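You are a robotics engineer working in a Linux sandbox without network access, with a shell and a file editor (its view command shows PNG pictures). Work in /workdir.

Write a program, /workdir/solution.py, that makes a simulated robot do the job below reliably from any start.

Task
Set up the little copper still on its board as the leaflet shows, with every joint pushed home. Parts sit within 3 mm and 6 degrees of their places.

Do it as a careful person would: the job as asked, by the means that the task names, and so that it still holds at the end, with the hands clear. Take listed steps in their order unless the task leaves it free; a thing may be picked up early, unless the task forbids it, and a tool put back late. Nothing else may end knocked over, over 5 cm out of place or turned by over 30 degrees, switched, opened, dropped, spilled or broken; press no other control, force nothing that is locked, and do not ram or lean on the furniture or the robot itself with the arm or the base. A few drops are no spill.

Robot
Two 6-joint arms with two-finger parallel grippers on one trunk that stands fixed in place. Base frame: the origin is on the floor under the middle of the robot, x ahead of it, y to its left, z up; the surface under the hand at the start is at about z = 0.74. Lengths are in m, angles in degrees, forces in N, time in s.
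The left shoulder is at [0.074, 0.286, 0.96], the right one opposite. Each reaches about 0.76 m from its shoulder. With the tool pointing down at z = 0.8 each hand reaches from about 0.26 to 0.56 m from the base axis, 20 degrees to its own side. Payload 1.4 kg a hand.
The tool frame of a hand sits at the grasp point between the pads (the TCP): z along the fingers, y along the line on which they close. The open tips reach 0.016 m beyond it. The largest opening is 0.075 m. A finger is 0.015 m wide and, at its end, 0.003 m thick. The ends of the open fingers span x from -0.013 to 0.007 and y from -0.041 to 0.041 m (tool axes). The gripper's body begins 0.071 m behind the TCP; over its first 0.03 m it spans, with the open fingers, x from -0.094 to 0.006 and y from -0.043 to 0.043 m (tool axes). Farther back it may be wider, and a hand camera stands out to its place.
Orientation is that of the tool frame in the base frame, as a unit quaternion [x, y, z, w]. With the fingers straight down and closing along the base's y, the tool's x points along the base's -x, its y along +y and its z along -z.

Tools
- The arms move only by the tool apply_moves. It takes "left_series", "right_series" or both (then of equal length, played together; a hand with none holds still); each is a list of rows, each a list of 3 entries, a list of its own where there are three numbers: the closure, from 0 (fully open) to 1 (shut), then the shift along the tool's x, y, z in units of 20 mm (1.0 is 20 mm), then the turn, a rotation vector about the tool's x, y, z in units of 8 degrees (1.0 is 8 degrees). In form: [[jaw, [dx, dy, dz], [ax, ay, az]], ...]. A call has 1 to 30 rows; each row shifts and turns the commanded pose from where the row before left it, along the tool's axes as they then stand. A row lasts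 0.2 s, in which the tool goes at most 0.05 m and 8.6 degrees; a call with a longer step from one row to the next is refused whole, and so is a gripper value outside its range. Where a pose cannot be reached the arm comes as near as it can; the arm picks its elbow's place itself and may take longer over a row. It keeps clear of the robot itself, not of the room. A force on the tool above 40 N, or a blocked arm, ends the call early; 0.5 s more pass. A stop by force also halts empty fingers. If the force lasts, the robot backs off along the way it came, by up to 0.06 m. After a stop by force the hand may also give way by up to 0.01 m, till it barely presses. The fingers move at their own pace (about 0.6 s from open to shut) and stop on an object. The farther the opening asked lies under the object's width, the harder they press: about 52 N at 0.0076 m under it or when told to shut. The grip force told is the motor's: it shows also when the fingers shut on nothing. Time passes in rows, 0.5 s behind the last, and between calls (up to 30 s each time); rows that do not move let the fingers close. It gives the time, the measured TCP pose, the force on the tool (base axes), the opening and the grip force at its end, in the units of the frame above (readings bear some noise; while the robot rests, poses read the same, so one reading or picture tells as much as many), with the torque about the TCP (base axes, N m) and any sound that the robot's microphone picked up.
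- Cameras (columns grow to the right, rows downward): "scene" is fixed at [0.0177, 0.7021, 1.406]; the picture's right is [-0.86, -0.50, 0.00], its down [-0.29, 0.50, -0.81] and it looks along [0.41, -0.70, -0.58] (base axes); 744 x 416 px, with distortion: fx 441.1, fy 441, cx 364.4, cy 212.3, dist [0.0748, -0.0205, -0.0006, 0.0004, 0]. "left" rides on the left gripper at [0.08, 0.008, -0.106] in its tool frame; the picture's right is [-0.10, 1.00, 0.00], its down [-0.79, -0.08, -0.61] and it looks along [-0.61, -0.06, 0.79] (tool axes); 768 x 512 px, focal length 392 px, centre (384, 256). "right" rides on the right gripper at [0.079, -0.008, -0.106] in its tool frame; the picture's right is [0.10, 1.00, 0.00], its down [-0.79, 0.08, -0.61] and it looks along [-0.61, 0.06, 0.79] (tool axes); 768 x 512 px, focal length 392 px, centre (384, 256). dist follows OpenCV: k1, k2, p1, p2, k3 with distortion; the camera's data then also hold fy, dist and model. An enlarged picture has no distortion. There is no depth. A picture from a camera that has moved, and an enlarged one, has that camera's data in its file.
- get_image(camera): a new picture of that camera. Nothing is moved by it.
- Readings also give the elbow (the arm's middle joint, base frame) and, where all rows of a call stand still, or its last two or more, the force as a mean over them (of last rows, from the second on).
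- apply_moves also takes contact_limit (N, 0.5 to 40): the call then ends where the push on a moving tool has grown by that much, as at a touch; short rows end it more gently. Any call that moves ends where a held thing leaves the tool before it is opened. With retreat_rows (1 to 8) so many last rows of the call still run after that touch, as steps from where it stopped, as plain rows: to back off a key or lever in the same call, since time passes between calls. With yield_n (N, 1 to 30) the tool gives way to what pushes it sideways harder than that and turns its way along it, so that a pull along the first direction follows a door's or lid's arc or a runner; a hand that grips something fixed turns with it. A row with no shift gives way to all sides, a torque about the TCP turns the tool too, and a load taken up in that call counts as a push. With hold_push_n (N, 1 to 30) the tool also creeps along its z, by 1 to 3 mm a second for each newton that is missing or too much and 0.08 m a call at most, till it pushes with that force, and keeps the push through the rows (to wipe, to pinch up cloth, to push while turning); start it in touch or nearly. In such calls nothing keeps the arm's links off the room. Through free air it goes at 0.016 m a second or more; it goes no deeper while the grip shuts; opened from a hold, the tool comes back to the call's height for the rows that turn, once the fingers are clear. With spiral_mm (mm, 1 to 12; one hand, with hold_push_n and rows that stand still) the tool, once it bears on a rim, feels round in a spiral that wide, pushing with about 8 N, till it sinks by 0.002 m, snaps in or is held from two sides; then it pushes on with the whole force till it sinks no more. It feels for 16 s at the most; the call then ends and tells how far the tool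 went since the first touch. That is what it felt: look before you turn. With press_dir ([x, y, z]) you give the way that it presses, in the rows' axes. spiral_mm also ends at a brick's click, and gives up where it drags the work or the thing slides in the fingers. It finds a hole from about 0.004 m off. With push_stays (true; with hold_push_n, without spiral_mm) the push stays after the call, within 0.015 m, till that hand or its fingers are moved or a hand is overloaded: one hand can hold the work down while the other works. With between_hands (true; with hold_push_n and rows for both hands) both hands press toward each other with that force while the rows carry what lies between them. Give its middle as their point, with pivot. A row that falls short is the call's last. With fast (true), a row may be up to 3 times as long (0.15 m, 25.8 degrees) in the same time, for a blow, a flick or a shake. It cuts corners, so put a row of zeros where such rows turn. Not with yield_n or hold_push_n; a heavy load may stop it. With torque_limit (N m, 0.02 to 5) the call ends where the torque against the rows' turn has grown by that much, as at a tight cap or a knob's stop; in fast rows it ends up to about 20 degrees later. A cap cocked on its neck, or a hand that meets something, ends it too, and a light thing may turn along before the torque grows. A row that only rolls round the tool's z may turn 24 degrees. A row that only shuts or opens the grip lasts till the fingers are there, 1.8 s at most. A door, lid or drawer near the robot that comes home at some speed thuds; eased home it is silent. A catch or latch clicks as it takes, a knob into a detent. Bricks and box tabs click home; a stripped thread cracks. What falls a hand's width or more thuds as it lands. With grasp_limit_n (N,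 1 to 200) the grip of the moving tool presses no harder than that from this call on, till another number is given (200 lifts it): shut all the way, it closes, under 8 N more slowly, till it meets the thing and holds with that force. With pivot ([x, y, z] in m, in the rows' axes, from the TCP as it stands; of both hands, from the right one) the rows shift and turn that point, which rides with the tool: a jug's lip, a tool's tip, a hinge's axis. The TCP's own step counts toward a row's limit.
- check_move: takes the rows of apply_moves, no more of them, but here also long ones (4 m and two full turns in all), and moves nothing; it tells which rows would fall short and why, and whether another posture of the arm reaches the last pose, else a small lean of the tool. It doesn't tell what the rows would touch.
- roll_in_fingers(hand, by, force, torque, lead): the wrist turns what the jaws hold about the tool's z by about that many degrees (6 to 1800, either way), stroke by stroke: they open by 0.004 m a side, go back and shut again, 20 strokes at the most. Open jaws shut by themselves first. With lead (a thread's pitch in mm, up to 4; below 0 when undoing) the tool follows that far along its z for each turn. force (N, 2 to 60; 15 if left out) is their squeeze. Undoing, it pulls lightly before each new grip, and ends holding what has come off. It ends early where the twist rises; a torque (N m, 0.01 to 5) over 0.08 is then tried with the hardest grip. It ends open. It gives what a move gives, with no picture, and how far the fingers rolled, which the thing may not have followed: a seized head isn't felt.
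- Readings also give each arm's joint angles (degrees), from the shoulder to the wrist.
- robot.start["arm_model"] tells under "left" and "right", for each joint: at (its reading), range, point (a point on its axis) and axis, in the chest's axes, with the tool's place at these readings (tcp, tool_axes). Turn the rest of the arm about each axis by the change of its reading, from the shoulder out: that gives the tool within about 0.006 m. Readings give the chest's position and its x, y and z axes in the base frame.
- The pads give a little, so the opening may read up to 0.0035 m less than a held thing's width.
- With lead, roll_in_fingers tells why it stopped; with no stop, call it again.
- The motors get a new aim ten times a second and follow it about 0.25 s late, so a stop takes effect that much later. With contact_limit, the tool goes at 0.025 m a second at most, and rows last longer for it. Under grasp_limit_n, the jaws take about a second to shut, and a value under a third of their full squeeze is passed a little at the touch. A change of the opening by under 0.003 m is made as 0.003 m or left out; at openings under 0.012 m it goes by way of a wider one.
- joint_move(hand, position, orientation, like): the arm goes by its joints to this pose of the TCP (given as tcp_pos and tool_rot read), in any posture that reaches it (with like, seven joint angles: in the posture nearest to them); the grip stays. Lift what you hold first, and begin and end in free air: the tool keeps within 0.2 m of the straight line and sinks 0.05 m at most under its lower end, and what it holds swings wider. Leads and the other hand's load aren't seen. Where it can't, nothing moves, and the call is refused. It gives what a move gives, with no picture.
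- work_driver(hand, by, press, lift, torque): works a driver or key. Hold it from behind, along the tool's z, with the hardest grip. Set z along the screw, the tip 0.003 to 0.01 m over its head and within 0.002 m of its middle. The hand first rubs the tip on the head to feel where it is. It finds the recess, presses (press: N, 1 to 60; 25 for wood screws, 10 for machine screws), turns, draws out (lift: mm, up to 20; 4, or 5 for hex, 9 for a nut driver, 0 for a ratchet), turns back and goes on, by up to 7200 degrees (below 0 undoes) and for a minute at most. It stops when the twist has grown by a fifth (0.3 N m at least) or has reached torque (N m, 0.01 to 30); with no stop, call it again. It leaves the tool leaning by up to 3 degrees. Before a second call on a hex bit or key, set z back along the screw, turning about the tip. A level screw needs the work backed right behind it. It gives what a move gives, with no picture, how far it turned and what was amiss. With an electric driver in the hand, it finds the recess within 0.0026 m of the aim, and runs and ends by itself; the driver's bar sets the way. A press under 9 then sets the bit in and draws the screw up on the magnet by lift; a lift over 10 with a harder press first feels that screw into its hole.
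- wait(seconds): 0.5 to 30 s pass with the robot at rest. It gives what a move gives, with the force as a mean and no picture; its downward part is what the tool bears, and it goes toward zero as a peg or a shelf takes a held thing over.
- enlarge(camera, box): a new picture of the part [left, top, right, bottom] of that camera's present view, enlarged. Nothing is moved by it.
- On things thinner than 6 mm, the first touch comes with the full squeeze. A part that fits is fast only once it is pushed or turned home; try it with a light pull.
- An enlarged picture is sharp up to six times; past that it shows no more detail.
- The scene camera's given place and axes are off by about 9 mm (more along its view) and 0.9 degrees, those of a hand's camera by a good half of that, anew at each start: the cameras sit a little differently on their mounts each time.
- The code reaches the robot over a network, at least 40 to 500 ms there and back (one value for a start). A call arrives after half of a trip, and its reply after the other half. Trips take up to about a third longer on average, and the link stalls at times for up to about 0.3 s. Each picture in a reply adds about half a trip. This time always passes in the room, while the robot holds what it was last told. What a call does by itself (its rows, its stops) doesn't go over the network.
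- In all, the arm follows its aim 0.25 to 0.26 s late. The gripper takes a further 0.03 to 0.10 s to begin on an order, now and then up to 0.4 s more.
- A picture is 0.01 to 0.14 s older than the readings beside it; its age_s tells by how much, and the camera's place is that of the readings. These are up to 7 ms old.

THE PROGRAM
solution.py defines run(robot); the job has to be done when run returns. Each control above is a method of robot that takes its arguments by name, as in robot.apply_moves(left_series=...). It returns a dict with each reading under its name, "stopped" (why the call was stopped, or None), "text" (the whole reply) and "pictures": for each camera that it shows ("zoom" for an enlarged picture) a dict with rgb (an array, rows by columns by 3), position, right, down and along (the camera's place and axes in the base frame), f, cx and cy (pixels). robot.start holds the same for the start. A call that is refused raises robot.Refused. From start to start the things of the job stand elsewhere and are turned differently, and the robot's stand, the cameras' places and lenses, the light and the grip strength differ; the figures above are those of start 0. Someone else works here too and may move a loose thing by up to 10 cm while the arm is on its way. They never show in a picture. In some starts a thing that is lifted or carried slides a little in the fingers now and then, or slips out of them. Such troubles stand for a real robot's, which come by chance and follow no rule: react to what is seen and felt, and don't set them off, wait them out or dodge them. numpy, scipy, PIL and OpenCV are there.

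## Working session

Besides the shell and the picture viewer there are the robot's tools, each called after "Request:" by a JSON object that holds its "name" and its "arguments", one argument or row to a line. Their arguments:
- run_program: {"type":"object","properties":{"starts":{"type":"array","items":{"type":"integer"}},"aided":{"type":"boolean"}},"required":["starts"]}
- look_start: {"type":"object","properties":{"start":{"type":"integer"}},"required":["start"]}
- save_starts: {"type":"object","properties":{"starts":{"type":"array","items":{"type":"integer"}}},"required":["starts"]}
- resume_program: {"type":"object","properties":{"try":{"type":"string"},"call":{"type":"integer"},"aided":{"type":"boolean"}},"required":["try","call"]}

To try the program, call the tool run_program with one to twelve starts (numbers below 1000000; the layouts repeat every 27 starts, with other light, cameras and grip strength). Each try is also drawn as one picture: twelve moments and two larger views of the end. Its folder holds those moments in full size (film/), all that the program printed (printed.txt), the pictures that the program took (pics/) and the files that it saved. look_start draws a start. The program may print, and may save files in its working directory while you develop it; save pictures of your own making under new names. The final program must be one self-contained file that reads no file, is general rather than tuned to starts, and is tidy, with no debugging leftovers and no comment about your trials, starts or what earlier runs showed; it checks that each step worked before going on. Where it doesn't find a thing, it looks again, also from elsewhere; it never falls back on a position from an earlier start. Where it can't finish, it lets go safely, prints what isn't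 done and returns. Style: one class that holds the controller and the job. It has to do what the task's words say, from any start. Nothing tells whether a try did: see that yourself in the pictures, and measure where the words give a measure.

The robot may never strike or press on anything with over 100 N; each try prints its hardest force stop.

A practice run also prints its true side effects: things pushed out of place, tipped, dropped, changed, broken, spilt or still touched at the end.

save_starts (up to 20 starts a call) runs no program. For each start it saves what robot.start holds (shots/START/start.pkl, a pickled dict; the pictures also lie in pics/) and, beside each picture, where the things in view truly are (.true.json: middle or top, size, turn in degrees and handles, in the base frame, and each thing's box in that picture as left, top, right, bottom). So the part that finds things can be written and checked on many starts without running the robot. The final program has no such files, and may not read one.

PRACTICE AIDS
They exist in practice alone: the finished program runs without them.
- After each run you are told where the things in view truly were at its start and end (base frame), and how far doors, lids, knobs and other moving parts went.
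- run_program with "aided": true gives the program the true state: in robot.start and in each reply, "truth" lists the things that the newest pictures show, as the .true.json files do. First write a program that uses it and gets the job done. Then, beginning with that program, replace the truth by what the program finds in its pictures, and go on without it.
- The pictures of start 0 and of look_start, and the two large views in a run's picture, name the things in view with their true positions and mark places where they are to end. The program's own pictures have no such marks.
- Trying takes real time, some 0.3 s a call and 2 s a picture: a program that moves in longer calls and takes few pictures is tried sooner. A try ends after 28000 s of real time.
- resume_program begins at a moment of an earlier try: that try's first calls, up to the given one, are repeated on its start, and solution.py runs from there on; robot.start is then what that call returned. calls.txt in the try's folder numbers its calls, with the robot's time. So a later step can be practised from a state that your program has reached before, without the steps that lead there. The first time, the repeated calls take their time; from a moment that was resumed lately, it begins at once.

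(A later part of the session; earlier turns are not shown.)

```bash
cd /workdir; cat src/10_head.py src/20_shapes.py src/30_geom.py
```

```text
"""Sets up the copper still on its board, in the order of the leaflet.

The arms' readings are only roughly right, so the work is guided by sight: shape models
of the parts are fitted to the edges in the pictures, together with the cameras' poses.
One hand holds a part while the other hand's camera watches it being lined up.
"""
from contextlib import contextmanager
from functools import lru_cache
from types import SimpleNamespace as Rec

import cv2
import numpy as np
from scipy.linalg import block_diag
from scipy.sparse.csgraph import dijkstra
from scipy.spatial import ConvexHull
from scipy.spatial.transform import Rotation

MM = 0.001
DEG = np.pi / 180
TABLE_Z = 0.74
UP = np.array([0.0, 0.0, 1.0])
BALL = np.array([v / np.linalg.norm(v) for v in np.mgrid[-1:2, -1:2, -1:2].reshape(3, -1).T if v.any()])

# Shapes, in mm, with the origin under the middle of the foot. A lathe is (centre, outline as
# radius and height, rounding of its edges); a box is (low corner, high corner, rounding).
SHAPES = {
    "board": [
        ("box", (-128, -62, 0), (128, 62, 16.6), 1.8),
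        ("lathe", (-65, 0), [(52.1, 16), (52.1, 24.5), (49.4, 24.5), (48, 22.7), (48, 16)], 0.3),
        ("lathe", (-65, 0), [(26.1, 16), (26.1, 24.5), (24.1, 24.5), (22.9, 22.8), (22.9, 16)], 0.3),
        ("lathe", (65, 0), [(20.1, 16), (20.1, 24.5), (18.1, 24.5), (16.9, 22.9), (16.9, 16)], 0.3),
        ("lathe", (27, 0), [(0, 16), (4, 16), (4, 25.7), (2, 28), (0, 28)], 0.3),
        ("lathe", (103, 0), [(0, 16), (4, 16), (4, 25.7), (2, 28), (0, 28)], 0.3)],
    "burner": [
        ("lathe", (0, 0), [(0, 0), (21, 0), (22, 1), (22, 19), (17, 23), (7, 23), (7, 29), (3, 29), (3, 35), (0, 35)], 0.3)],
    "cup": [
        ("lathe", (0, 0), [(0, 0), (15.2, 0), (16, 1), (16, 8), (19.8, 40.4), (20.4, 40.4), (20.4, 42.3), (16.4, 42.3),
                           (16.4, 40), (13, 4), (0, 4)], 0.4)],
    "furnace": [
        ("lathe", (0, 0), [(44, 0), (46, 0), (47, 1), (47, 46), (51, 46), (51, 52), (46, 52), (44, 50.2)], 0.5)],
    "stand": [
        ("box", (-46, -29, 52), (46, 29, 64), 0.7),
        ("box", (-46, -29, 0), (-30, 29, 52), 0.7),
        ("box", (30, -29, 0), (46, 29, 52), 0.7),
        ("hole", (0, 0), [(20.8, 52), (22, 52), (22, 64), (20.8, 64)], 0.2)],
    "boiler": [
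        ("lathe", (0, 0), [(0, 0), (41, 0), (43, 2), (43, 8), (48, 8), (48, 11), (50.2, 17.3), (52.5, 24.3), (53.4, 30.2),
                           (52.3, 36.5), (50.1, 43.6), (47, 48.7), (41.8, 53.4), (35, 58.5), (28, 63), (28, 76), (25, 76),
                           (25, 60.6), (20, 60.6), (20, 58), (48, 40), (40, 4), (0, 4)], 0.4)],
    "tub": [
        ("lathe", (0, 0), [(0, 0), (18.5, 0), (20, 1.5), (20, 7.4), (36.8, 7.4), (36.8, 73.5), (39, 73.5), (39, 76.9),
                           (34, 76.9), (34, 11.3), (5, 11.3), (5, 20.2), (3.3, 21.9), (0, 21.9)], 0.4)],
    "sieve": [
        ("lathe", (0, 0), [(0, 0), (23.2, 0), (24.2, 1), (24.2, 3.3), (23.2, 4.1), (4, 4.1), (4, 18), (7, 18), (7, 31.9),
                           (0, 31.9)], 0.3)],
    "worm": [
        ("lathe", (0, 0), [(5.5, 0), (18, 0), (18, 12), (5.5, 12)], 0.4),
        ("coil", (0, 0), [(14.5, 16), (22.2, 16), (22.2, 63), (14.5, 63)], 3.5),
        ("lathe", (0, 0), [(0, 67), (10.5, 67), (10.5, 82.2), (8.4, 82.2), (6.5, 80.3), (6.5, 70), (0, 70)], 0.4)],
    "dome": [
        ("lathe", (0, 0), [(21, 0), (23.2, 0), (24.5, 1.3), (24.5, 8), (29, 8), (29, 11), (25, 11), (27.7, 15.2),
                           (29.5, 19.6), (30, 23.6), (29.1, 28.6), (27.6, 33.4), (24.8, 37.6), (19.5, 42), (10.5, 49),
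                           (10.5, 61), (8.4, 61), (6.5, 59.1), (6.5, 49), (0, 49), (0, 45), (21, 30)], 0.4)],
    "neck": [
        ("lathe", (-65, 0), [(0, 21), (5, 21), (6, 22), (6, 33), (0, 33)], 0.3),
        ("lathe", (65, 0), [(0, 0), (5, 0), (6, 1), (6, 12), (0, 12)], 0.3),
        ("tube", [(-65, 33), (-65, 43), (-64, 49.5), (-59.8, 53.9), (-53, 54.1), (55.1, 37.6), (61.1, 34.3), (64.3, 28.2),
                  (65, 22), (65, 12)], 6.0),
        ("lathe", (-43.2, 0), [(0, 53), (7, 53), (7, 72.9), (5, 72.9), (3.5, 71.5), (3.5, 60), (0, 60)], 0.3)],
    "thermometer": [
        ("lathe", (0, 0), [(0, 0), (2.4, 0), (3.2, 0.8), (3.2, 13), (15, 13), (15, 24), (0, 24)], 0.5)],
    "pipe holder": [
        ("box", (-84, -22, 0), (84, 22, 18), 0.7),
        ("box", (-84, -22, 18), (-46, 22, 39), 0.7)],
    "block": [
        ("box", (-18, -18, 0), (18, 18, 18), 0.7),
        ("hole", (0, 0), [(4, 4), (5.5, 4), (5.5, 18), (4, 18)], 0.2)],
    "leaflet": [
        ("hull", [(x, y, z) for x in (-210, 210) for y, z in ((-96, 0), (90, 0), (90, 265), (65, 265))], 0.0)],
    "bottle": [
        ("lathe", (0, 0), [(0, 0), (36, 0), (36, 170), (0, 170)], 1.0)],
    "bottles": [
        ("lathe", centre, [(0, 0), (48, 0), (48, 200), (28, 280), (0, 280)], 1.0) for centre in ((0, 0), (18, 90))],
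    "platform": [
        ("box", (-162, -435, 54.5), (162, 435, 117.5), 1.0)],
    "haze": [
        ("lathe", (0, 0), [(0, -300), (130, -300), (130, 85), (0, 85)], 0.0)],
    "unknown": [
        ("box", (150, -900, 0), (900, 900, 100), 0.0),
        ("box", (660, -900, 100), (900, 900, 280), 0.0)],
    "palm": [
        ("box", (-96, -44, -85), (6, 44, -59), 0.0),
        ("box", (-94, -16, -104), (-70, 16, -85), 0.0),
        ("lathe", (-44, 0), [(0, -196), (30, -196), (30, -85), (0, -85)], 0.0)],
    "lens": [
        ("box", (-15, -12, -127), (75, 12, -115), 0.0),
        ("box", (68, -22, -131), (97, 22, -102), 0.0)],
}

# A finger, in the tool's axes with its pad at y = 0: cross-sections as (z, x back, x front, y inner, y outer).
FINGER = [(16, -6.8, 3.6, 0.0, 2.6), (13, -9.7, 5.0, 0.0, 2.8), (6, -15.7, 5.2, 0.0, 3.8), (-2, -21.7, 5.5, 0.0, 5.1),
          (-12, -29.3, 5.5, 0.3, 6.9), (-22, -37.0, 6.0, 0.7, 10.5), (-32, -51.6, 6.0, 1.0, 14.8),
          (-42, -75.0, 6.0, 1.5, 19.1), (-50, -97.0, 6.0, 2.0, 22.1), (-59, -98.0, 6.0, 2.0, 23.5)]
for _name, _sign in (("finger+", 1), ("finger-", -1)):
    SHAPES[_name] = [("hull", [(x, _sign * y, s[0]) for s in pair for x in s[1:3] for y in s[3:5]], 0.0)
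                     for pair in zip(FINGER, FINGER[1:])]


# ---------------------------------------------------------------- poses

def norm(v):
    return np.linalg.norm(v, axis=-1)


def unit(v):
    return v / (np.linalg.norm(v, axis=-1, keepdims=True) + 1e-12)


def dot(a, b):
    return np.einsum("...i,...i->...", a, b)


def turn(vector):
    return Rotation.from_rotvec(np.reshape(vector, (-1, 3))).as_matrix().reshape(np.shape(vector)[:-1] + (3, 3))


def rotvec(matrix):
    return Rotation.from_matrix(matrix).as_rotvec()


def rot(axis, angle):
    """Rotation matrices about axis 0, 1 or 2, for one angle or an array of them."""
    angle = np.asarray(angle, float)
    out = np.zeros(angle.shape + (3, 3))
    a, b = (axis + 1) % 3, (axis + 2) % 3
    out[..., axis, axis] = 1
    out[..., a, a] = out[..., b, b] = np.cos(angle)
    out[..., b, a] = np.sin(angle)
    out[..., a, b] = -np.sin(angle)
    return out


def pose(rotation=np.eye(3), position=(0.0, 0.0, 0.0)):
    rotation, position = np.asarray(rotation, float), np.asarray(position, float)
    out = np.zeros(np.broadcast_shapes(rotation.shape[:-2], position.shape[:-1]) + (4, 4))
    out[..., :3, :3], out[..., :3, 3], out[..., 3, 3] = rotation, position, 1
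    return out


def inverse(frame):
    back = np.swapaxes(frame[..., :3, :3], -1, -2)
    return pose(back, -np.einsum("...ij,...j->...i", back, frame[..., :3, 3]))


def apply(frame, points):
    return points @ np.swapaxes(frame[..., :3, :3], -1, -2) + frame[..., None, :3, 3]


def shifted(frame, offset):
    return pose(frame[..., :3, :3], frame[..., :3, 3] + offset)


def nudged(frame, step):
    """The frame shifted and turned about its own origin, along the base's axes."""
    return pose(turn(step[..., 3:]) @ frame[..., :3, :3], frame[..., :3, 3] + step[..., :3])


def difference(frame, other):
    """The step by which nudged() takes other to frame."""
    return np.r_[frame[:3, 3] - other[:3, 3], rotvec(frame[:3, :3] @ other[:3, :3].T)]


def carried(offset):
    """The matrix that gives, for a step of a frame, the step of a frame fixed to it at this offset."""
    return np.block([[np.eye(3), np.cross(np.eye(3), offset).T], [np.zeros((3, 3)), np.eye(3)]])


def swing(a, b):
    """The smallest rotation that takes direction a to direction b."""
    axis = np.cross(a, b)
    return turn(unit(axis if norm(axis) > 1e-9 else np.roll(a, 1)) * np.arctan2(norm(axis), a @ b))


def thinned(points, spacing):
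    return points[np.unique(np.round(points / spacing), axis=0, return_index=True)[1]]


def standing(x, y, yaw=0.0, height=0.0):
    return pose(rot(2, yaw), (x, y, TABLE_Z + height))


def yaw_of(frame):
    return np.arctan2(frame[..., 1, 0], frame[..., 0, 0])


def lean_of(frame):
    return np.arccos(np.clip(frame[..., 2, 2], -1, 1))


def wrap(angle):
    return (angle + np.pi) % (2 * np.pi) - np.pi


# ---------------------------------------------------------------- shapes

def lathe_edges(centre, outline, rounding, kind, spacing):
    """Edge samples of a turned piece: its circular edges, and circles that carry its contour."""
    creases, contours = [], []
    corner = np.array(outline, float)
    side = np.roll(corner, -1, 0) - corner
    normal = unit(np.c_[side[:, 1], -side[:, 0]])
    for i, (r, z) in enumerate(corner):
        if kind == "hole" and r > corner[:, 0].min() + 0.5:
            continue
        before, after = normal[i - 1], normal[i]
        if r > 0:
            bend = np.arctan2(before[0] * after[1] - before[1] * after[0], before @ after)
            radius = rounding if bend > 0 else 0.0
            middle = (r, z) - radius * (before + after) / (1 + before @ after)
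            phi = np.linspace(0, 2 * np.pi, max(12, int(2 * np.pi * r / spacing)), endpoint=False)
            out = np.c_[np.cos(phi), np.sin(phi), 0 * phi]
            lift = lambda v: v[0] * out + v[1] * UP
            inner = 0.0 if kind == "coil" else np.clip(abs(bend) / DEG / 60 - 0.4, 0, 1) * (1.0 if bend > 0 else 0.5)
            creases.append(np.c_[lift(middle) + (*centre, 0), np.cross(UP, out), lift(before), lift(after),
                                 np.tile([radius, 2 * np.pi * r / len(phi), inner, bend > 0], (len(phi), 1))])
        if after[0] > 0.05 and kind != "hole":
            count = max(1, int(norm(side[i]) / spacing + 0.5))
            for k in range(count):
                r_k, z_k = corner[i] + side[i] * (k + 0.5) / count
                contours.append([*centre, z_k, *UP, r_k, *after, norm(side[i]) / count])
    return creases, contours


def hull_edges(hull, rounding, spacing):
    creases = []
    for i, (face, others) in enumerate(zip(hull.simplices, hull.neighbors)):
        for k, j in enumerate(others):
            before, after = hull.equations[i, :3], hull.equations[j, :3]
            if j > i and before @ after < 0.9999:
                a, b = hull.points[np.delete(face, k)]
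                count = max(1, int(norm(b - a) / spacing))
                along = a + np.outer((np.arange(count) + 0.5) / count, b - a)
                inner = 0.5 * (before @ after < 0.8) / (1 + rounding)
                creases.append(np.c_[along - rounding * (before + after) / (1 + before @ after), np.tile(
                    [*unit(b - a), *before, *after, rounding, norm(b - a) / count, inner, 1], (count, 1))])
    return creases


@lru_cache(None)
def lathe_field(outline):
    """Signed distance to a turned piece, over radius and height, in cells of 0.25 mm."""
    corner = np.array(outline, float)
    low = corner[:, 1].min() - 4
    mask = np.zeros((int(4 * (corner[:, 1].max() + 4 - low)), int(4 * (corner[:, 0].max() + 4))), np.uint8)
    cv2.fillPoly(mask, [np.int32(np.round((corner - (0, low)) * 64))], 1, shift=4)
    field = [cv2.distanceTransform(m, cv2.DIST_L2, cv2.DIST_MASK_PRECISE) for m in (1 - mask, mask)]
    return low, (field[0] - field[1] + mask) / 4


def piece_distance(piece, p):
    if piece[0] == "hull":
        return (p @ piece[1][:, :3].T + piece[1][:, 3]).max(-1)
    if piece[0] == "tube":
        line = np.array([(x, 0, z) for x, z in piece[1]])
        best = np.inf
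        for a, b in zip(line, line[1:]):
            along = np.clip((p - a) @ (b - a) / ((b - a) @ (b - a)), 0, 1)
            best = np.minimum(best, norm(p - a - along[..., None] * (b - a)))
        return best - piece[2]
    r = np.hypot(p[..., 0] - piece[1][0], p[..., 1] - piece[1][1])
    if piece[0] == "hole":
        return r - piece[2][0][0]
    low, field = lathe_field(tuple(piece[2]))
    row, column = (p[..., 2] - low) * 4, r * 4
    row_in, column_in = np.clip(row, 0, field.shape[0] - 1), np.minimum(column, field.shape[1] - 1)
    return field[(row_in + 0.5).astype(int), (column_in + 0.5).astype(int)] + np.hypot(row - row_in, column - column_in) / 4


def distance(shape, points):
    """Signed distance (m) of points, given in the shape's own frame, from its surface."""
    best = np.inf
    for piece in shape.pieces:
        d = piece_distance(piece, points / MM)
        best = np.maximum(best, -d) if piece[0] == "hole" else np.minimum(best, d)
    return best * MM


def build_shape(spec):
    pieces, found = [], []
    for piece in spec:
        kind, contours, corners = piece[0], [], None
        if kind == "box":
            corners = [(x, y, z) for x, y, z in np.stack(np.meshgrid(*zip(piece[1], piece[2])), -1).reshape(-1, 3)]
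        if kind in ("box", "hull"):
            hull = ConvexHull(np.array(corners or piece[1], float))
            creases = hull_edges(hull, piece[-1], max(2.5, np.ptp(hull.points, axis=0).max() / 60))
            piece = ("hull", np.unique(hull.equations.round(6), axis=0))
        elif kind == "tube":
            line, creases = np.array([(x, 0, z) for x, z in piece[1]]), []
            for a, b in zip(line, line[1:]):
                count = max(1, int(norm(b - a) / 2.5))
                contours += [[*(a + (b - a) * (k + 0.5) / count), *unit(b - a), piece[2], 1, 0, norm(b - a) / count]
                             for k in range(count)]
        else:
            widest = max(r for r, _ in piece[2])
            creases, contours = lathe_edges(*piece[1:], kind, float(np.clip(widest / 12, 1.5, 4)))
        pieces.append(piece)
        found.append((np.vstack(creases or [np.zeros((0, 16))]), np.reshape(contours, (-1, 10)), 0.15 if kind == "coil" else 1.0))
    creases, contours = [], []
    for i, (crease, contour, trust) in enumerate(found):
        edge = crease[:, :3] + crease[:, 12:13] * unit(crease[:, 6:9] + crease[:, 9:12])
        bare = np.ones(len(crease), bool)
        for j, other in enumerate(pieces):
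            if j != i and other[0] != "hole" and pieces[i][0] != "hole":
                bare &= piece_distance(other, edge) > 0.4
        creases.append(np.c_[crease[bare], np.full(bare.sum(), trust)])
        contours.append(np.c_[contour, np.full(len(contour), trust)])
    creases, contours = np.vstack(creases), np.vstack(contours)
    creases[:, [0, 1, 2, 12, 13]] *= MM
    contours[:, [0, 1, 2, 6, 9]] *= MM
    skin = creases[:, :3] + creases[:, 12:13] * unit(creases[:, 6:9] + creases[:, 9:12])
    phi = np.linspace(0, 2 * np.pi, 16, endpoint=False)[:, None, None]
    across = unit(np.cross(contours[:, 3:6], (0, 1, 0)))
    hoops = contours[:, :3] + contours[:, 6:7] * (np.cos(phi) * across + np.sin(phi) * (0, 1, 0))
    skin = np.vstack([skin, hoops.reshape(-1, 3)])
    low, high = skin.min(0), skin.max(0)
    return Rec(pieces=pieces, creases=creases, contours=contours, skin=skin, coarse=thinned(skin, 8 * MM),
               low=low, high=high, middle=(low + high) / 2, radius=norm(skin - (low + high) / 2).max())


@lru_cache(None)
def shape_of(name):
    return build_shape(SHAPES[name])


def outline_of(shape, eye):
    """The edges that a shape offers to an eye in its own frame, hidden ones included.

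    Gives points, normals across the edge, lengths as seen (0 for no edge), trust, and which are contours.
    """
    c = shape.creases
    ray = unit(eye - c[:, :3])
    across = np.cross(c[:, 3:6], ray)
    seen = norm(across) * c[:, 13]
    outward = unit(c[:, 6:9] + c[:, 9:12])
    across = unit(across) * np.sign(dot(across, outward) + 1e-12)[:, None]
    front1, front2 = dot(c[:, 6:9], ray), dot(c[:, 9:12], ray)
    rim = ((front1 > 0) != (front2 > 0)) & (c[:, 15] > 0)
    trust = np.where(rim, 1.0, c[:, 14] * ((front1 > 0) & (front2 > 0))) * c[:, 16]
    points = [c[:, :3] + c[:, 12:13] * np.where(rim[:, None], across, outward)]
    normals, lengths, trusts, rims = [across], [seen * (trust > 0)], [trust], [rim]
    c = shape.contours
    axis, to_eye = c[:, 3:6], eye - c[:, :3]
    height = dot(to_eye, axis)
    flat = to_eye - height[:, None] * axis
    cos = (c[:, 6] - c[:, 8] / c[:, 7] * height) / (norm(flat) + 1e-12)
    for sign in (1, -1):
        out = cos[:, None] * unit(flat) + sign * np.sqrt(np.clip(1 - cos ** 2, 0, 1))[:, None] * np.cross(axis, unit(flat))
        points.append(c[:, :3] + c[:, 6:7] * out)
        normals.append(c[:, 7:8] * out + c[:, 8:9] * axis)
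        slope = c[:, 7:8] * axis - c[:, 8:9] * out
        lengths.append(c[:, 9] * (abs(cos) < 1) * np.maximum(norm(np.cross(slope, unit(to_eye))), 0.3))
        trusts.append(c[:, 10])
        rims.append(np.ones(len(c), bool))
    return np.vstack(points), np.vstack(normals), np.concatenate(lengths), np.concatenate(trusts), np.concatenate(rims)


def blocked(shape, frame, points, eye, margin):
    """Which of the lines of sight from the points to the eye run through the shape."""
    back = inverse(frame)
    points, eye = apply(back, points), apply(back, eye[None])[0]
    ray, reach = unit(eye - points), norm(eye - points)
    ray = np.where(abs(ray) < 1e-9, 1e-9, ray)
    pad = max(margin, 0) + MM
    ends = np.stack([(shape.low - pad - points) / ray, (shape.high + pad - points) / ray])
    at, stop = np.maximum(ends.min(0).max(1), MM), np.minimum(ends.max(0).min(1), reach)
    hit = np.zeros(len(points), bool)
    todo = np.flatnonzero(at < stop)
    while len(todo):
        steps = at[todo, None] + np.arange(6) * 1.2 * MM
        d = distance(shape, points[todo, None] + steps[..., None] * ray[todo, None]) - margin
        hit[todo] = d.min(1) < 0
        at[todo] = steps[:, -1] + np.maximum(d[:, -1] * 0.7, 1.2 * MM)
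        todo = todo[~hit[todo] & (at[todo] < stop[todo])]
    return hit
```

```bash
cd /workdir; cat src/40_vision.py
```

```text
# ---------------------------------------------------------------- pictures

def spread(shift, lean, height=None, yaw=None):
    return np.diag(np.square([shift, shift, height or shift, lean, lean, yaw or lean]))


def body(frame, prior=None, parent=None):
    """A pose that a fit may change. mean is where it is expected and prior the covariance of that,
    both in the frame of the parent body if there is one. Without a prior it is fixed."""
    mean = frame.copy() if parent is None else inverse(parent.pose) @ frame
    return Rec(pose=frame.copy(), mean=mean, prior=prior, parent=parent, cov=prior)


def altered(record, **changes):
    return Rec(**{**vars(record), **changes})


def camera_pose(picture):
    axes = np.column_stack([picture["right"], picture["down"], picture["along"]])
    return pose(Rotation.from_matrix(axes).as_matrix(), picture["position"])


def make_view(picture, carrier, mount=np.eye(4)):
    """A picture made ready for fitting; its camera sits at mount on the body carrier."""
    rgb = np.asarray(picture["rgb"])
    image = cv2.GaussianBlur(rgb.astype(np.float32), (0, 0), 0.7)
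    red, green, blue = cv2.split(cv2.GaussianBlur(image, (0, 0), 0.6))
    bluish = np.minimum((blue - red) / (blue + red + 30), 1.6 * (green - red) / (green + red + 30))
    table = bluish > 0.15
    usual, bright = (np.median(bluish[table]), np.median(blue[table])) if table.mean() > 0.02 else (0.3, 130.0)
    table = np.clip((bluish / usual - 0.25) / 0.3, 0, 1) * np.clip((blue / bright - 0.25) / 0.15, 0, 1)
    return Rec(image=image, table=table.astype(np.float32), size=np.array(rgb.shape[1::-1]), f=picture["f"],
               centre=np.array([picture["cx"], picture["cy"]]) - 0.5, carrier=carrier, mount=mount,
               hidden=np.zeros(rgb.shape[:2], np.uint8), screens=[], slack=None, grain={})


def lens_of(view):
    return view.carrier.pose @ view.mount


def project(view, points):
    local = apply(inverse(lens_of(view)), points)
    return view.centre + view.f * local[..., :2] / np.maximum(local[..., 2:], 1e-4), local[..., 2]


def sight(view, pixels):
    """Directions, in the base frame, of the lines of sight through pixels."""
    rays = np.c_[(np.reshape(pixels, (-1, 2)) - view.centre) / view.f, np.ones(np.size(pixels) // 2)]
    return unit(rays @ lens_of(view)[:3, :3].T)


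def on_level(view, pixels, height):
    rays, eye = sight(view, pixels), lens_of(view)[:3, 3]
    return eye + rays * ((height - eye[2]) / np.minimum(rays[:, 2], -1e-3))[:, None]


def in_picture(view, pixels, depth, border=3):
    inside = (depth > 0.02) & (pixels >= border).all(-1) & (pixels < view.size - border - 1).all(-1)
    at = np.clip(pixels, 0, view.size - 1).astype(int)
    return inside & (view.hidden[at[..., 1], at[..., 0]] == 0)


def cover(view, mask, points, radius=0.0):
    """Paints into the mask the convex outline of points, or of balls of that radius round them."""
    local = apply(inverse(lens_of(view)), points)
    if radius:
        local = (local[:, None] + radius * BALL).reshape(-1, 3)
    if local[:, 2].max() > 0.01:
        pixels = view.centre + view.f * local[:, :2] / np.maximum(local[:, 2:], 0.01)
        cv2.fillConvexPoly(mask, cv2.convexHull(np.int32(np.clip(pixels, -9000, 9000))), 1)


def visible_edges(view, name, frame, others=()):
    """The model edges of a thing that the view shows; others are (name, pose, margin) that may hide them."""
    shape, eye = shape_of(name), lens_of(view)[:3, 3]
    points, normals, lengths, trust, rim = outline_of(shape, apply(inverse(frame), eye[None])[0])
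    world = apply(frame, points)
    keep = np.flatnonzero((lengths > 0) & in_picture(view, *project(view, world)))
    start = world[keep] + 0.3 * MM * rim[keep, None] * (normals[keep] @ frame[:3, :3].T)
    for other, place, margin in [(name, frame, -0.25 * MM), *others, *view.screens]:
        other = shape_of(other)
        middle = apply(place, other.middle[None])[0]
        if len(keep) and (norm(np.cross(middle - eye, unit(start - eye))) < other.radius + margin).any():
            free = ~blocked(other, place, start, eye, margin)
            keep, start = keep[free], start[free]
    return Rec(name=name, index=keep, points=points[keep], normals=normals[keep], lengths=lengths[keep],
               trust=trust[keep], rim=rim[keep])


def edges_in_view(view, edges, frame):
    """Pixels, normals in the picture and lengths in pixels of model edges."""
    world = apply(frame, edges.points)
    pixels, depth = project(view, world)
    normal = unit((edges.normals @ frame[:3, :3].T @ lens_of(view)[:3, :3])[:, :2])
    return pixels, normal, edges.lengths * view.f / np.maximum(depth, 0.02)


def pick(image, pixels):
    flat = pixels.reshape(len(pixels), -1, 2).astype(np.float32)
    out = cv2.remap(image, flat, None, cv2.INTER_LINEAR, borderMode=cv2.BORDER_REPLICATE)
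    return out.reshape(pixels.shape[:-1] + image.shape[2:])


def find_edges(view, pixels, normal, rim, reach):
    """Looks across each model edge for the picture's edge: its offset in pixels and how clear it is."""
    half = int(np.ceil(2.5 * reach)) + 3
    across = np.arange(-half, half + 1.0)
    tangent = normal[:, ::-1] * (1, -1)
    grid = (pixels[:, None, None] + across[:, None, None] * normal[:, None, None]
            + np.array([-2.0, 0.0, 2.0])[:, None] * tangent[:, None, None])
    strip = pick(view.image, grid)
    line = strip.mean(2)
    step = norm(line[:, 2:] - line[:, :-2])
    askew = norm(strip[:, 1:-1, 2] - strip[:, 1:-1, 0]) / 2
    floor = 4 + 0.045 * norm(line[:, 1:-1])
    clear = np.clip(step ** 2 - 3 * askew ** 2, 0, None) / (step ** 2 + floor ** 2)
    table = pick(view.table, grid[:, :, 1])
    inner, outer = table[:, :-4], table[:, 4:]
    clear = clear[:, 1:-1] * np.where(rim[:, None], (1 - 0.85 * inner) * (1 + 0.7 * np.clip(outer - inner, 0, 1)), 1 - 0.7 * inner * outer)
    left, middle, right = step[:, :-2], step[:, 1:-1], step[:, 2:]
    offset = across[2:-2] + np.clip(0.5 * (left - right) / np.minimum(left - 2 * middle + right, -1e-6), -0.5, 0.5)
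    merit = clear * ((middle >= left) & (middle > right)) * np.exp(-0.5 * (offset / reach) ** 2)
    best = (merit * (middle / (middle.max(1, keepdims=True) + 1e-6)) ** 0.3).argmax(1)
    rows = np.arange(len(best))
    return offset[rows, best], np.minimum(clear[rows, best], 1.3) * (merit[rows, best] > 0)


def grain_of(view, blur):
    """The direction of the picture's edges at doubled angle, and its table share, both blurred."""
    if not view.grain:
        gx, gy = (cv2.Sobel(view.image, cv2.CV_32F, *order) / 4 for order in ((1, 0), (0, 1)))
        xx, yy, xy = dot(gx, gx), dot(gy, gy), dot(gx, gy)
        scale = xx + yy + (6 + 0.06 * norm(view.image)) ** 2
        view.grain[0] = np.dstack([(xx - yy) / scale, 2 * xy / scale, view.table]).astype(np.float32)
    if blur not in view.grain:
        view.grain[blur] = cv2.GaussianBlur(view.grain[0], (0, 0), blur)
        view.grain[blur][..., :2] *= max(1.0, blur / 1.3)
    return view.grain[blur]


def match_scores(view, pixels, normal, weight, rim, blur):
    """How well model edges lie on the picture's edges, for each of several placings of them."""
    grain, normal = grain_of(view, blur), np.broadcast_to(normal, pixels.shape)
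    here, nx, ny = pick(grain, pixels), normal[..., 0], normal[..., 1]
    score = here[..., 0] * (nx * nx - ny * ny) + here[..., 1] * 2 * nx * ny
    if rim.any():
        inner, outer = (pick(grain, pixels[:, rim] + side * (1.5 + blur) * normal[:, rim])[..., 2] for side in (-1, 1))
        score[:, rim] += 0.5 * outer * (1 - inner) - 0.5 * inner
    return (score * in_picture(view, pixels, 1.0, 0)) @ weight / (weight.sum() + 1e-9)


def shift_scores(view, name, frame, shifts, blur):
    """The same for a thing at a pose moved by each of the shifts."""
    middle = shifted(frame, shifts.mean(0))
    edges = visible_edges(altered(view, hidden=0 * view.hidden, screens=[]), name, middle)
    if len(edges.index) < 10:
        return 0.0
    some = slice(None, None, max(1, len(edges.index) // 120))
    pixels, _ = project(view, apply(frame, edges.points[some]) + shifts[:, None])
    normal = edges_in_view(view, edges, middle)[1]
    return match_scores(view, pixels, normal[some], (edges.lengths * edges.trust)[some], edges.rim[some], blur)


def best_shift(view, pixels, normal, weight, rim, reach, blur=1):
    """The shift within reach (pixels) that lays model edges best on the picture's, and its score."""
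    every = max(1, len(pixels) // 350)
    pixels, *edges = (a[::every] for a in (pixels, normal, weight, rim))
    best, score = np.zeros(2), 0.0
    for blur in sorted({blur, min(blur, 2), 1}, reverse=True):
        span = np.arange(-int(reach / blur + 1), int(reach / blur + 1) + 1) * float(blur)
        shifts = np.stack(np.meshgrid(span, span), -1).reshape(-1, 2)
        shifts = shifts[norm(shifts) <= reach + blur]
        scores = match_scores(view, pixels + best + shifts[:, None], *edges, blur)
        k = (scores - 0.03 * (norm(shifts) / (reach + blur)) ** 2).argmax()
        best, score, reach = best + shifts[k], scores[k], 1.5 * blur
    return best, score


def edge_rows(view, edges, frame, reach):
    """One equation for each edge found: its slope in the base frame, its offset and its weight."""
    pixels, normal, length = edges_in_view(view, edges, frame)
    offset, clear = find_edges(view, pixels, normal, edges.rim, reach)
    world = apply(frame, edges.points)
    depth = np.maximum(project(view, world)[1], 0.02)
    slope = np.c_[normal * view.f, -dot(normal, pixels - view.centre)] / depth[:, None] @ lens_of(view)[:3, :3].T
    noise = np.hypot(0.35, 0.12 * MM * view.f / depth)
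    share = np.minimum(length / 6, 1) * edges.trust
    return Rec(world=world, slope=slope, offset=offset, noise=noise, share=share, clear=clear,
               weight=share * clear / noise ** 2 / 6)


def in_sight(view, name, frame):
    """Whether a thing may reach into the picture."""
    shape = shape_of(name)
    pixel, depth = project(view, apply(frame, shape.middle[None]))
    reach = 1.5 * view.f * shape.radius / max(depth[0] - shape.radius, 0.01)
    return depth[0] > -shape.radius and (pixel > -reach).all() and (pixel < view.size + reach).all()


def prior_rows(free, slot):
    """The normal equations of what is expected of the free bodies."""
    matrix, vector = np.zeros((6 * len(free),) * 2), np.zeros(6 * len(free))
    for b in free:
        slope, expected, axes = np.zeros((6, 6 * len(free))), b.mean, np.eye(6)
        slope[:, slot[id(b)]] = np.eye(6)
        if b.parent is not None:
            expected, axes = b.parent.pose @ b.mean, np.kron(np.eye(2), b.parent.pose[:3, :3])
            if id(b.parent) in slot:
                slope[:, slot[id(b.parent)]] = -carried(b.pose[:3, 3] - b.parent.pose[:3, 3])
        weighted = slope.T @ axes @ np.linalg.inv(b.prior) @ axes.T
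        matrix += weighted @ slope
        vector += weighted @ difference(expected, b.pose)
    return matrix, vector


def fit(views, things, reaches, others=None):
    """Moves the free bodies of views and things till the model edges lie on the pictures' edges.

    things and others map names to bodies; the others only hide. The edges are sought within each of reaches
    (pixels) in turn. Gives, for each view's number and name, the length (pixels) of edge that should show
    and the share of it that was found in its place.
    """
    bodies = {id(b): b for b in [view.carrier for view in views] + list(things.values())}
    free = [b for b in bodies.values() if b.prior is not None]
    slot = {id(b): slice(6 * i, 6 * i + 6) for i, b in enumerate(free)}
    shown, support = {}, {}
    for count, reach in enumerate(reaches):
        rows = []
        for k, view in enumerate(views):
            if count in (0, len(reaches) // 2):
                near = {n: b for n, b in {**(others or {}), **things}.items() if in_sight(view, n, b.pose)}
                for name in [n for n in near if n in things]:
                    screens = [(n, b.pose, 0.2 * MM) for n, b in near.items() if n != name]
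                    shown[k, name] = visible_edges(view, name, things[name].pose, screens)
            for name, thing in things.items():
                if (k, name) in shown and len(shown[k, name].index) > 3:
                    row = edge_rows(view, shown[k, name], thing.pose, reach)
                    row.key, row.columns, parts = (k, name), [], [np.zeros((len(row.offset), 0))]
                    for b, sign in ((thing, 1), (view.carrier, -1)):
                        if id(b) in slot:
                            row.columns += range(slot[id(b)].start, slot[id(b)].stop)
                            parts.append(sign * np.c_[row.slope, np.cross(row.world - b.pose[:3, 3], row.slope)])
                    row.jacobian = np.hstack(parts)
                    rows.append(row)
        expected, step = prior_rows(free, slot), np.zeros(6 * len(free))
        for _ in range(3):
            matrix, vector = (a.copy() for a in expected)
            for row in rows:
                miss = (row.offset - row.jacobian @ step[row.columns]) / np.maximum(0.6 * reach, 1.3 * row.noise)
                weighted = row.jacobian.T * (row.weight / (1 + miss ** 2) ** 2)
                matrix[np.ix_(row.columns, row.columns)] += weighted @ row.jacobian
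                vector[row.columns] += weighted @ row.offset
            step = np.linalg.solve(matrix, vector)
        for b in free:
            b.pose = nudged(b.pose, step[slot[id(b)]])
    cov = np.linalg.inv(matrix)
    for b in free:
        b.cov = cov[slot[id(b)], slot[id(b)]]
        if id(b.parent) in slot:
            link = np.zeros((6, len(cov)))
            link[:, slot[id(b)]], link[:, slot[id(b.parent)]] = np.eye(6), -carried(b.pose[:3, 3] - b.parent.pose[:3, 3])
            axes = np.kron(np.eye(2), b.parent.pose[:3, :3])
            b.cov = axes.T @ link @ cov @ link.T @ axes
    for row in rows:
        hit = (abs(row.offset - row.jacobian @ step[row.columns]) < 0.4 + 1.5 * row.noise) * np.minimum(row.clear * 2, 1)
        support[row.key] = (6 * row.share.sum(), row.share @ hit / row.share.sum())
    return support


def backing(support, name=None):
    """Of a fit's result: the length of a thing's edges that should show, and the share found."""
    length, share = np.array([(1e-6, 0.0)] + [v for key, v in support.items() if name in (None, key[1])]).T
    return length.sum(), length @ share / length.sum()


def aim(view, things, reach, blur):
    """Turns the view's camera so that the things, all together, fall best on the picture's edges."""
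    parts = []
    for name, thing in things.items():
        if in_sight(view, name, thing.pose):
            edges = visible_edges(view, name, thing.pose)
            parts.append((*edges_in_view(view, edges, thing.pose), edges.trust, edges.rim))
    if sum(len(part[0]) for part in parts) > 10:
        pixels, normal, length, trust, rim = (np.concatenate(a) for a in zip(*parts))
        shift, _ = best_shift(view, pixels, normal, length * trust, rim, reach, blur)
        lens, middle = lens_of(view), pixels.mean(0)
        lens[:3, :3] = swing(sight(view, middle + shift)[0], sight(view, middle)[0]) @ lens[:3, :3]
        view.carrier.pose = lens @ inverse(view.mount)
```

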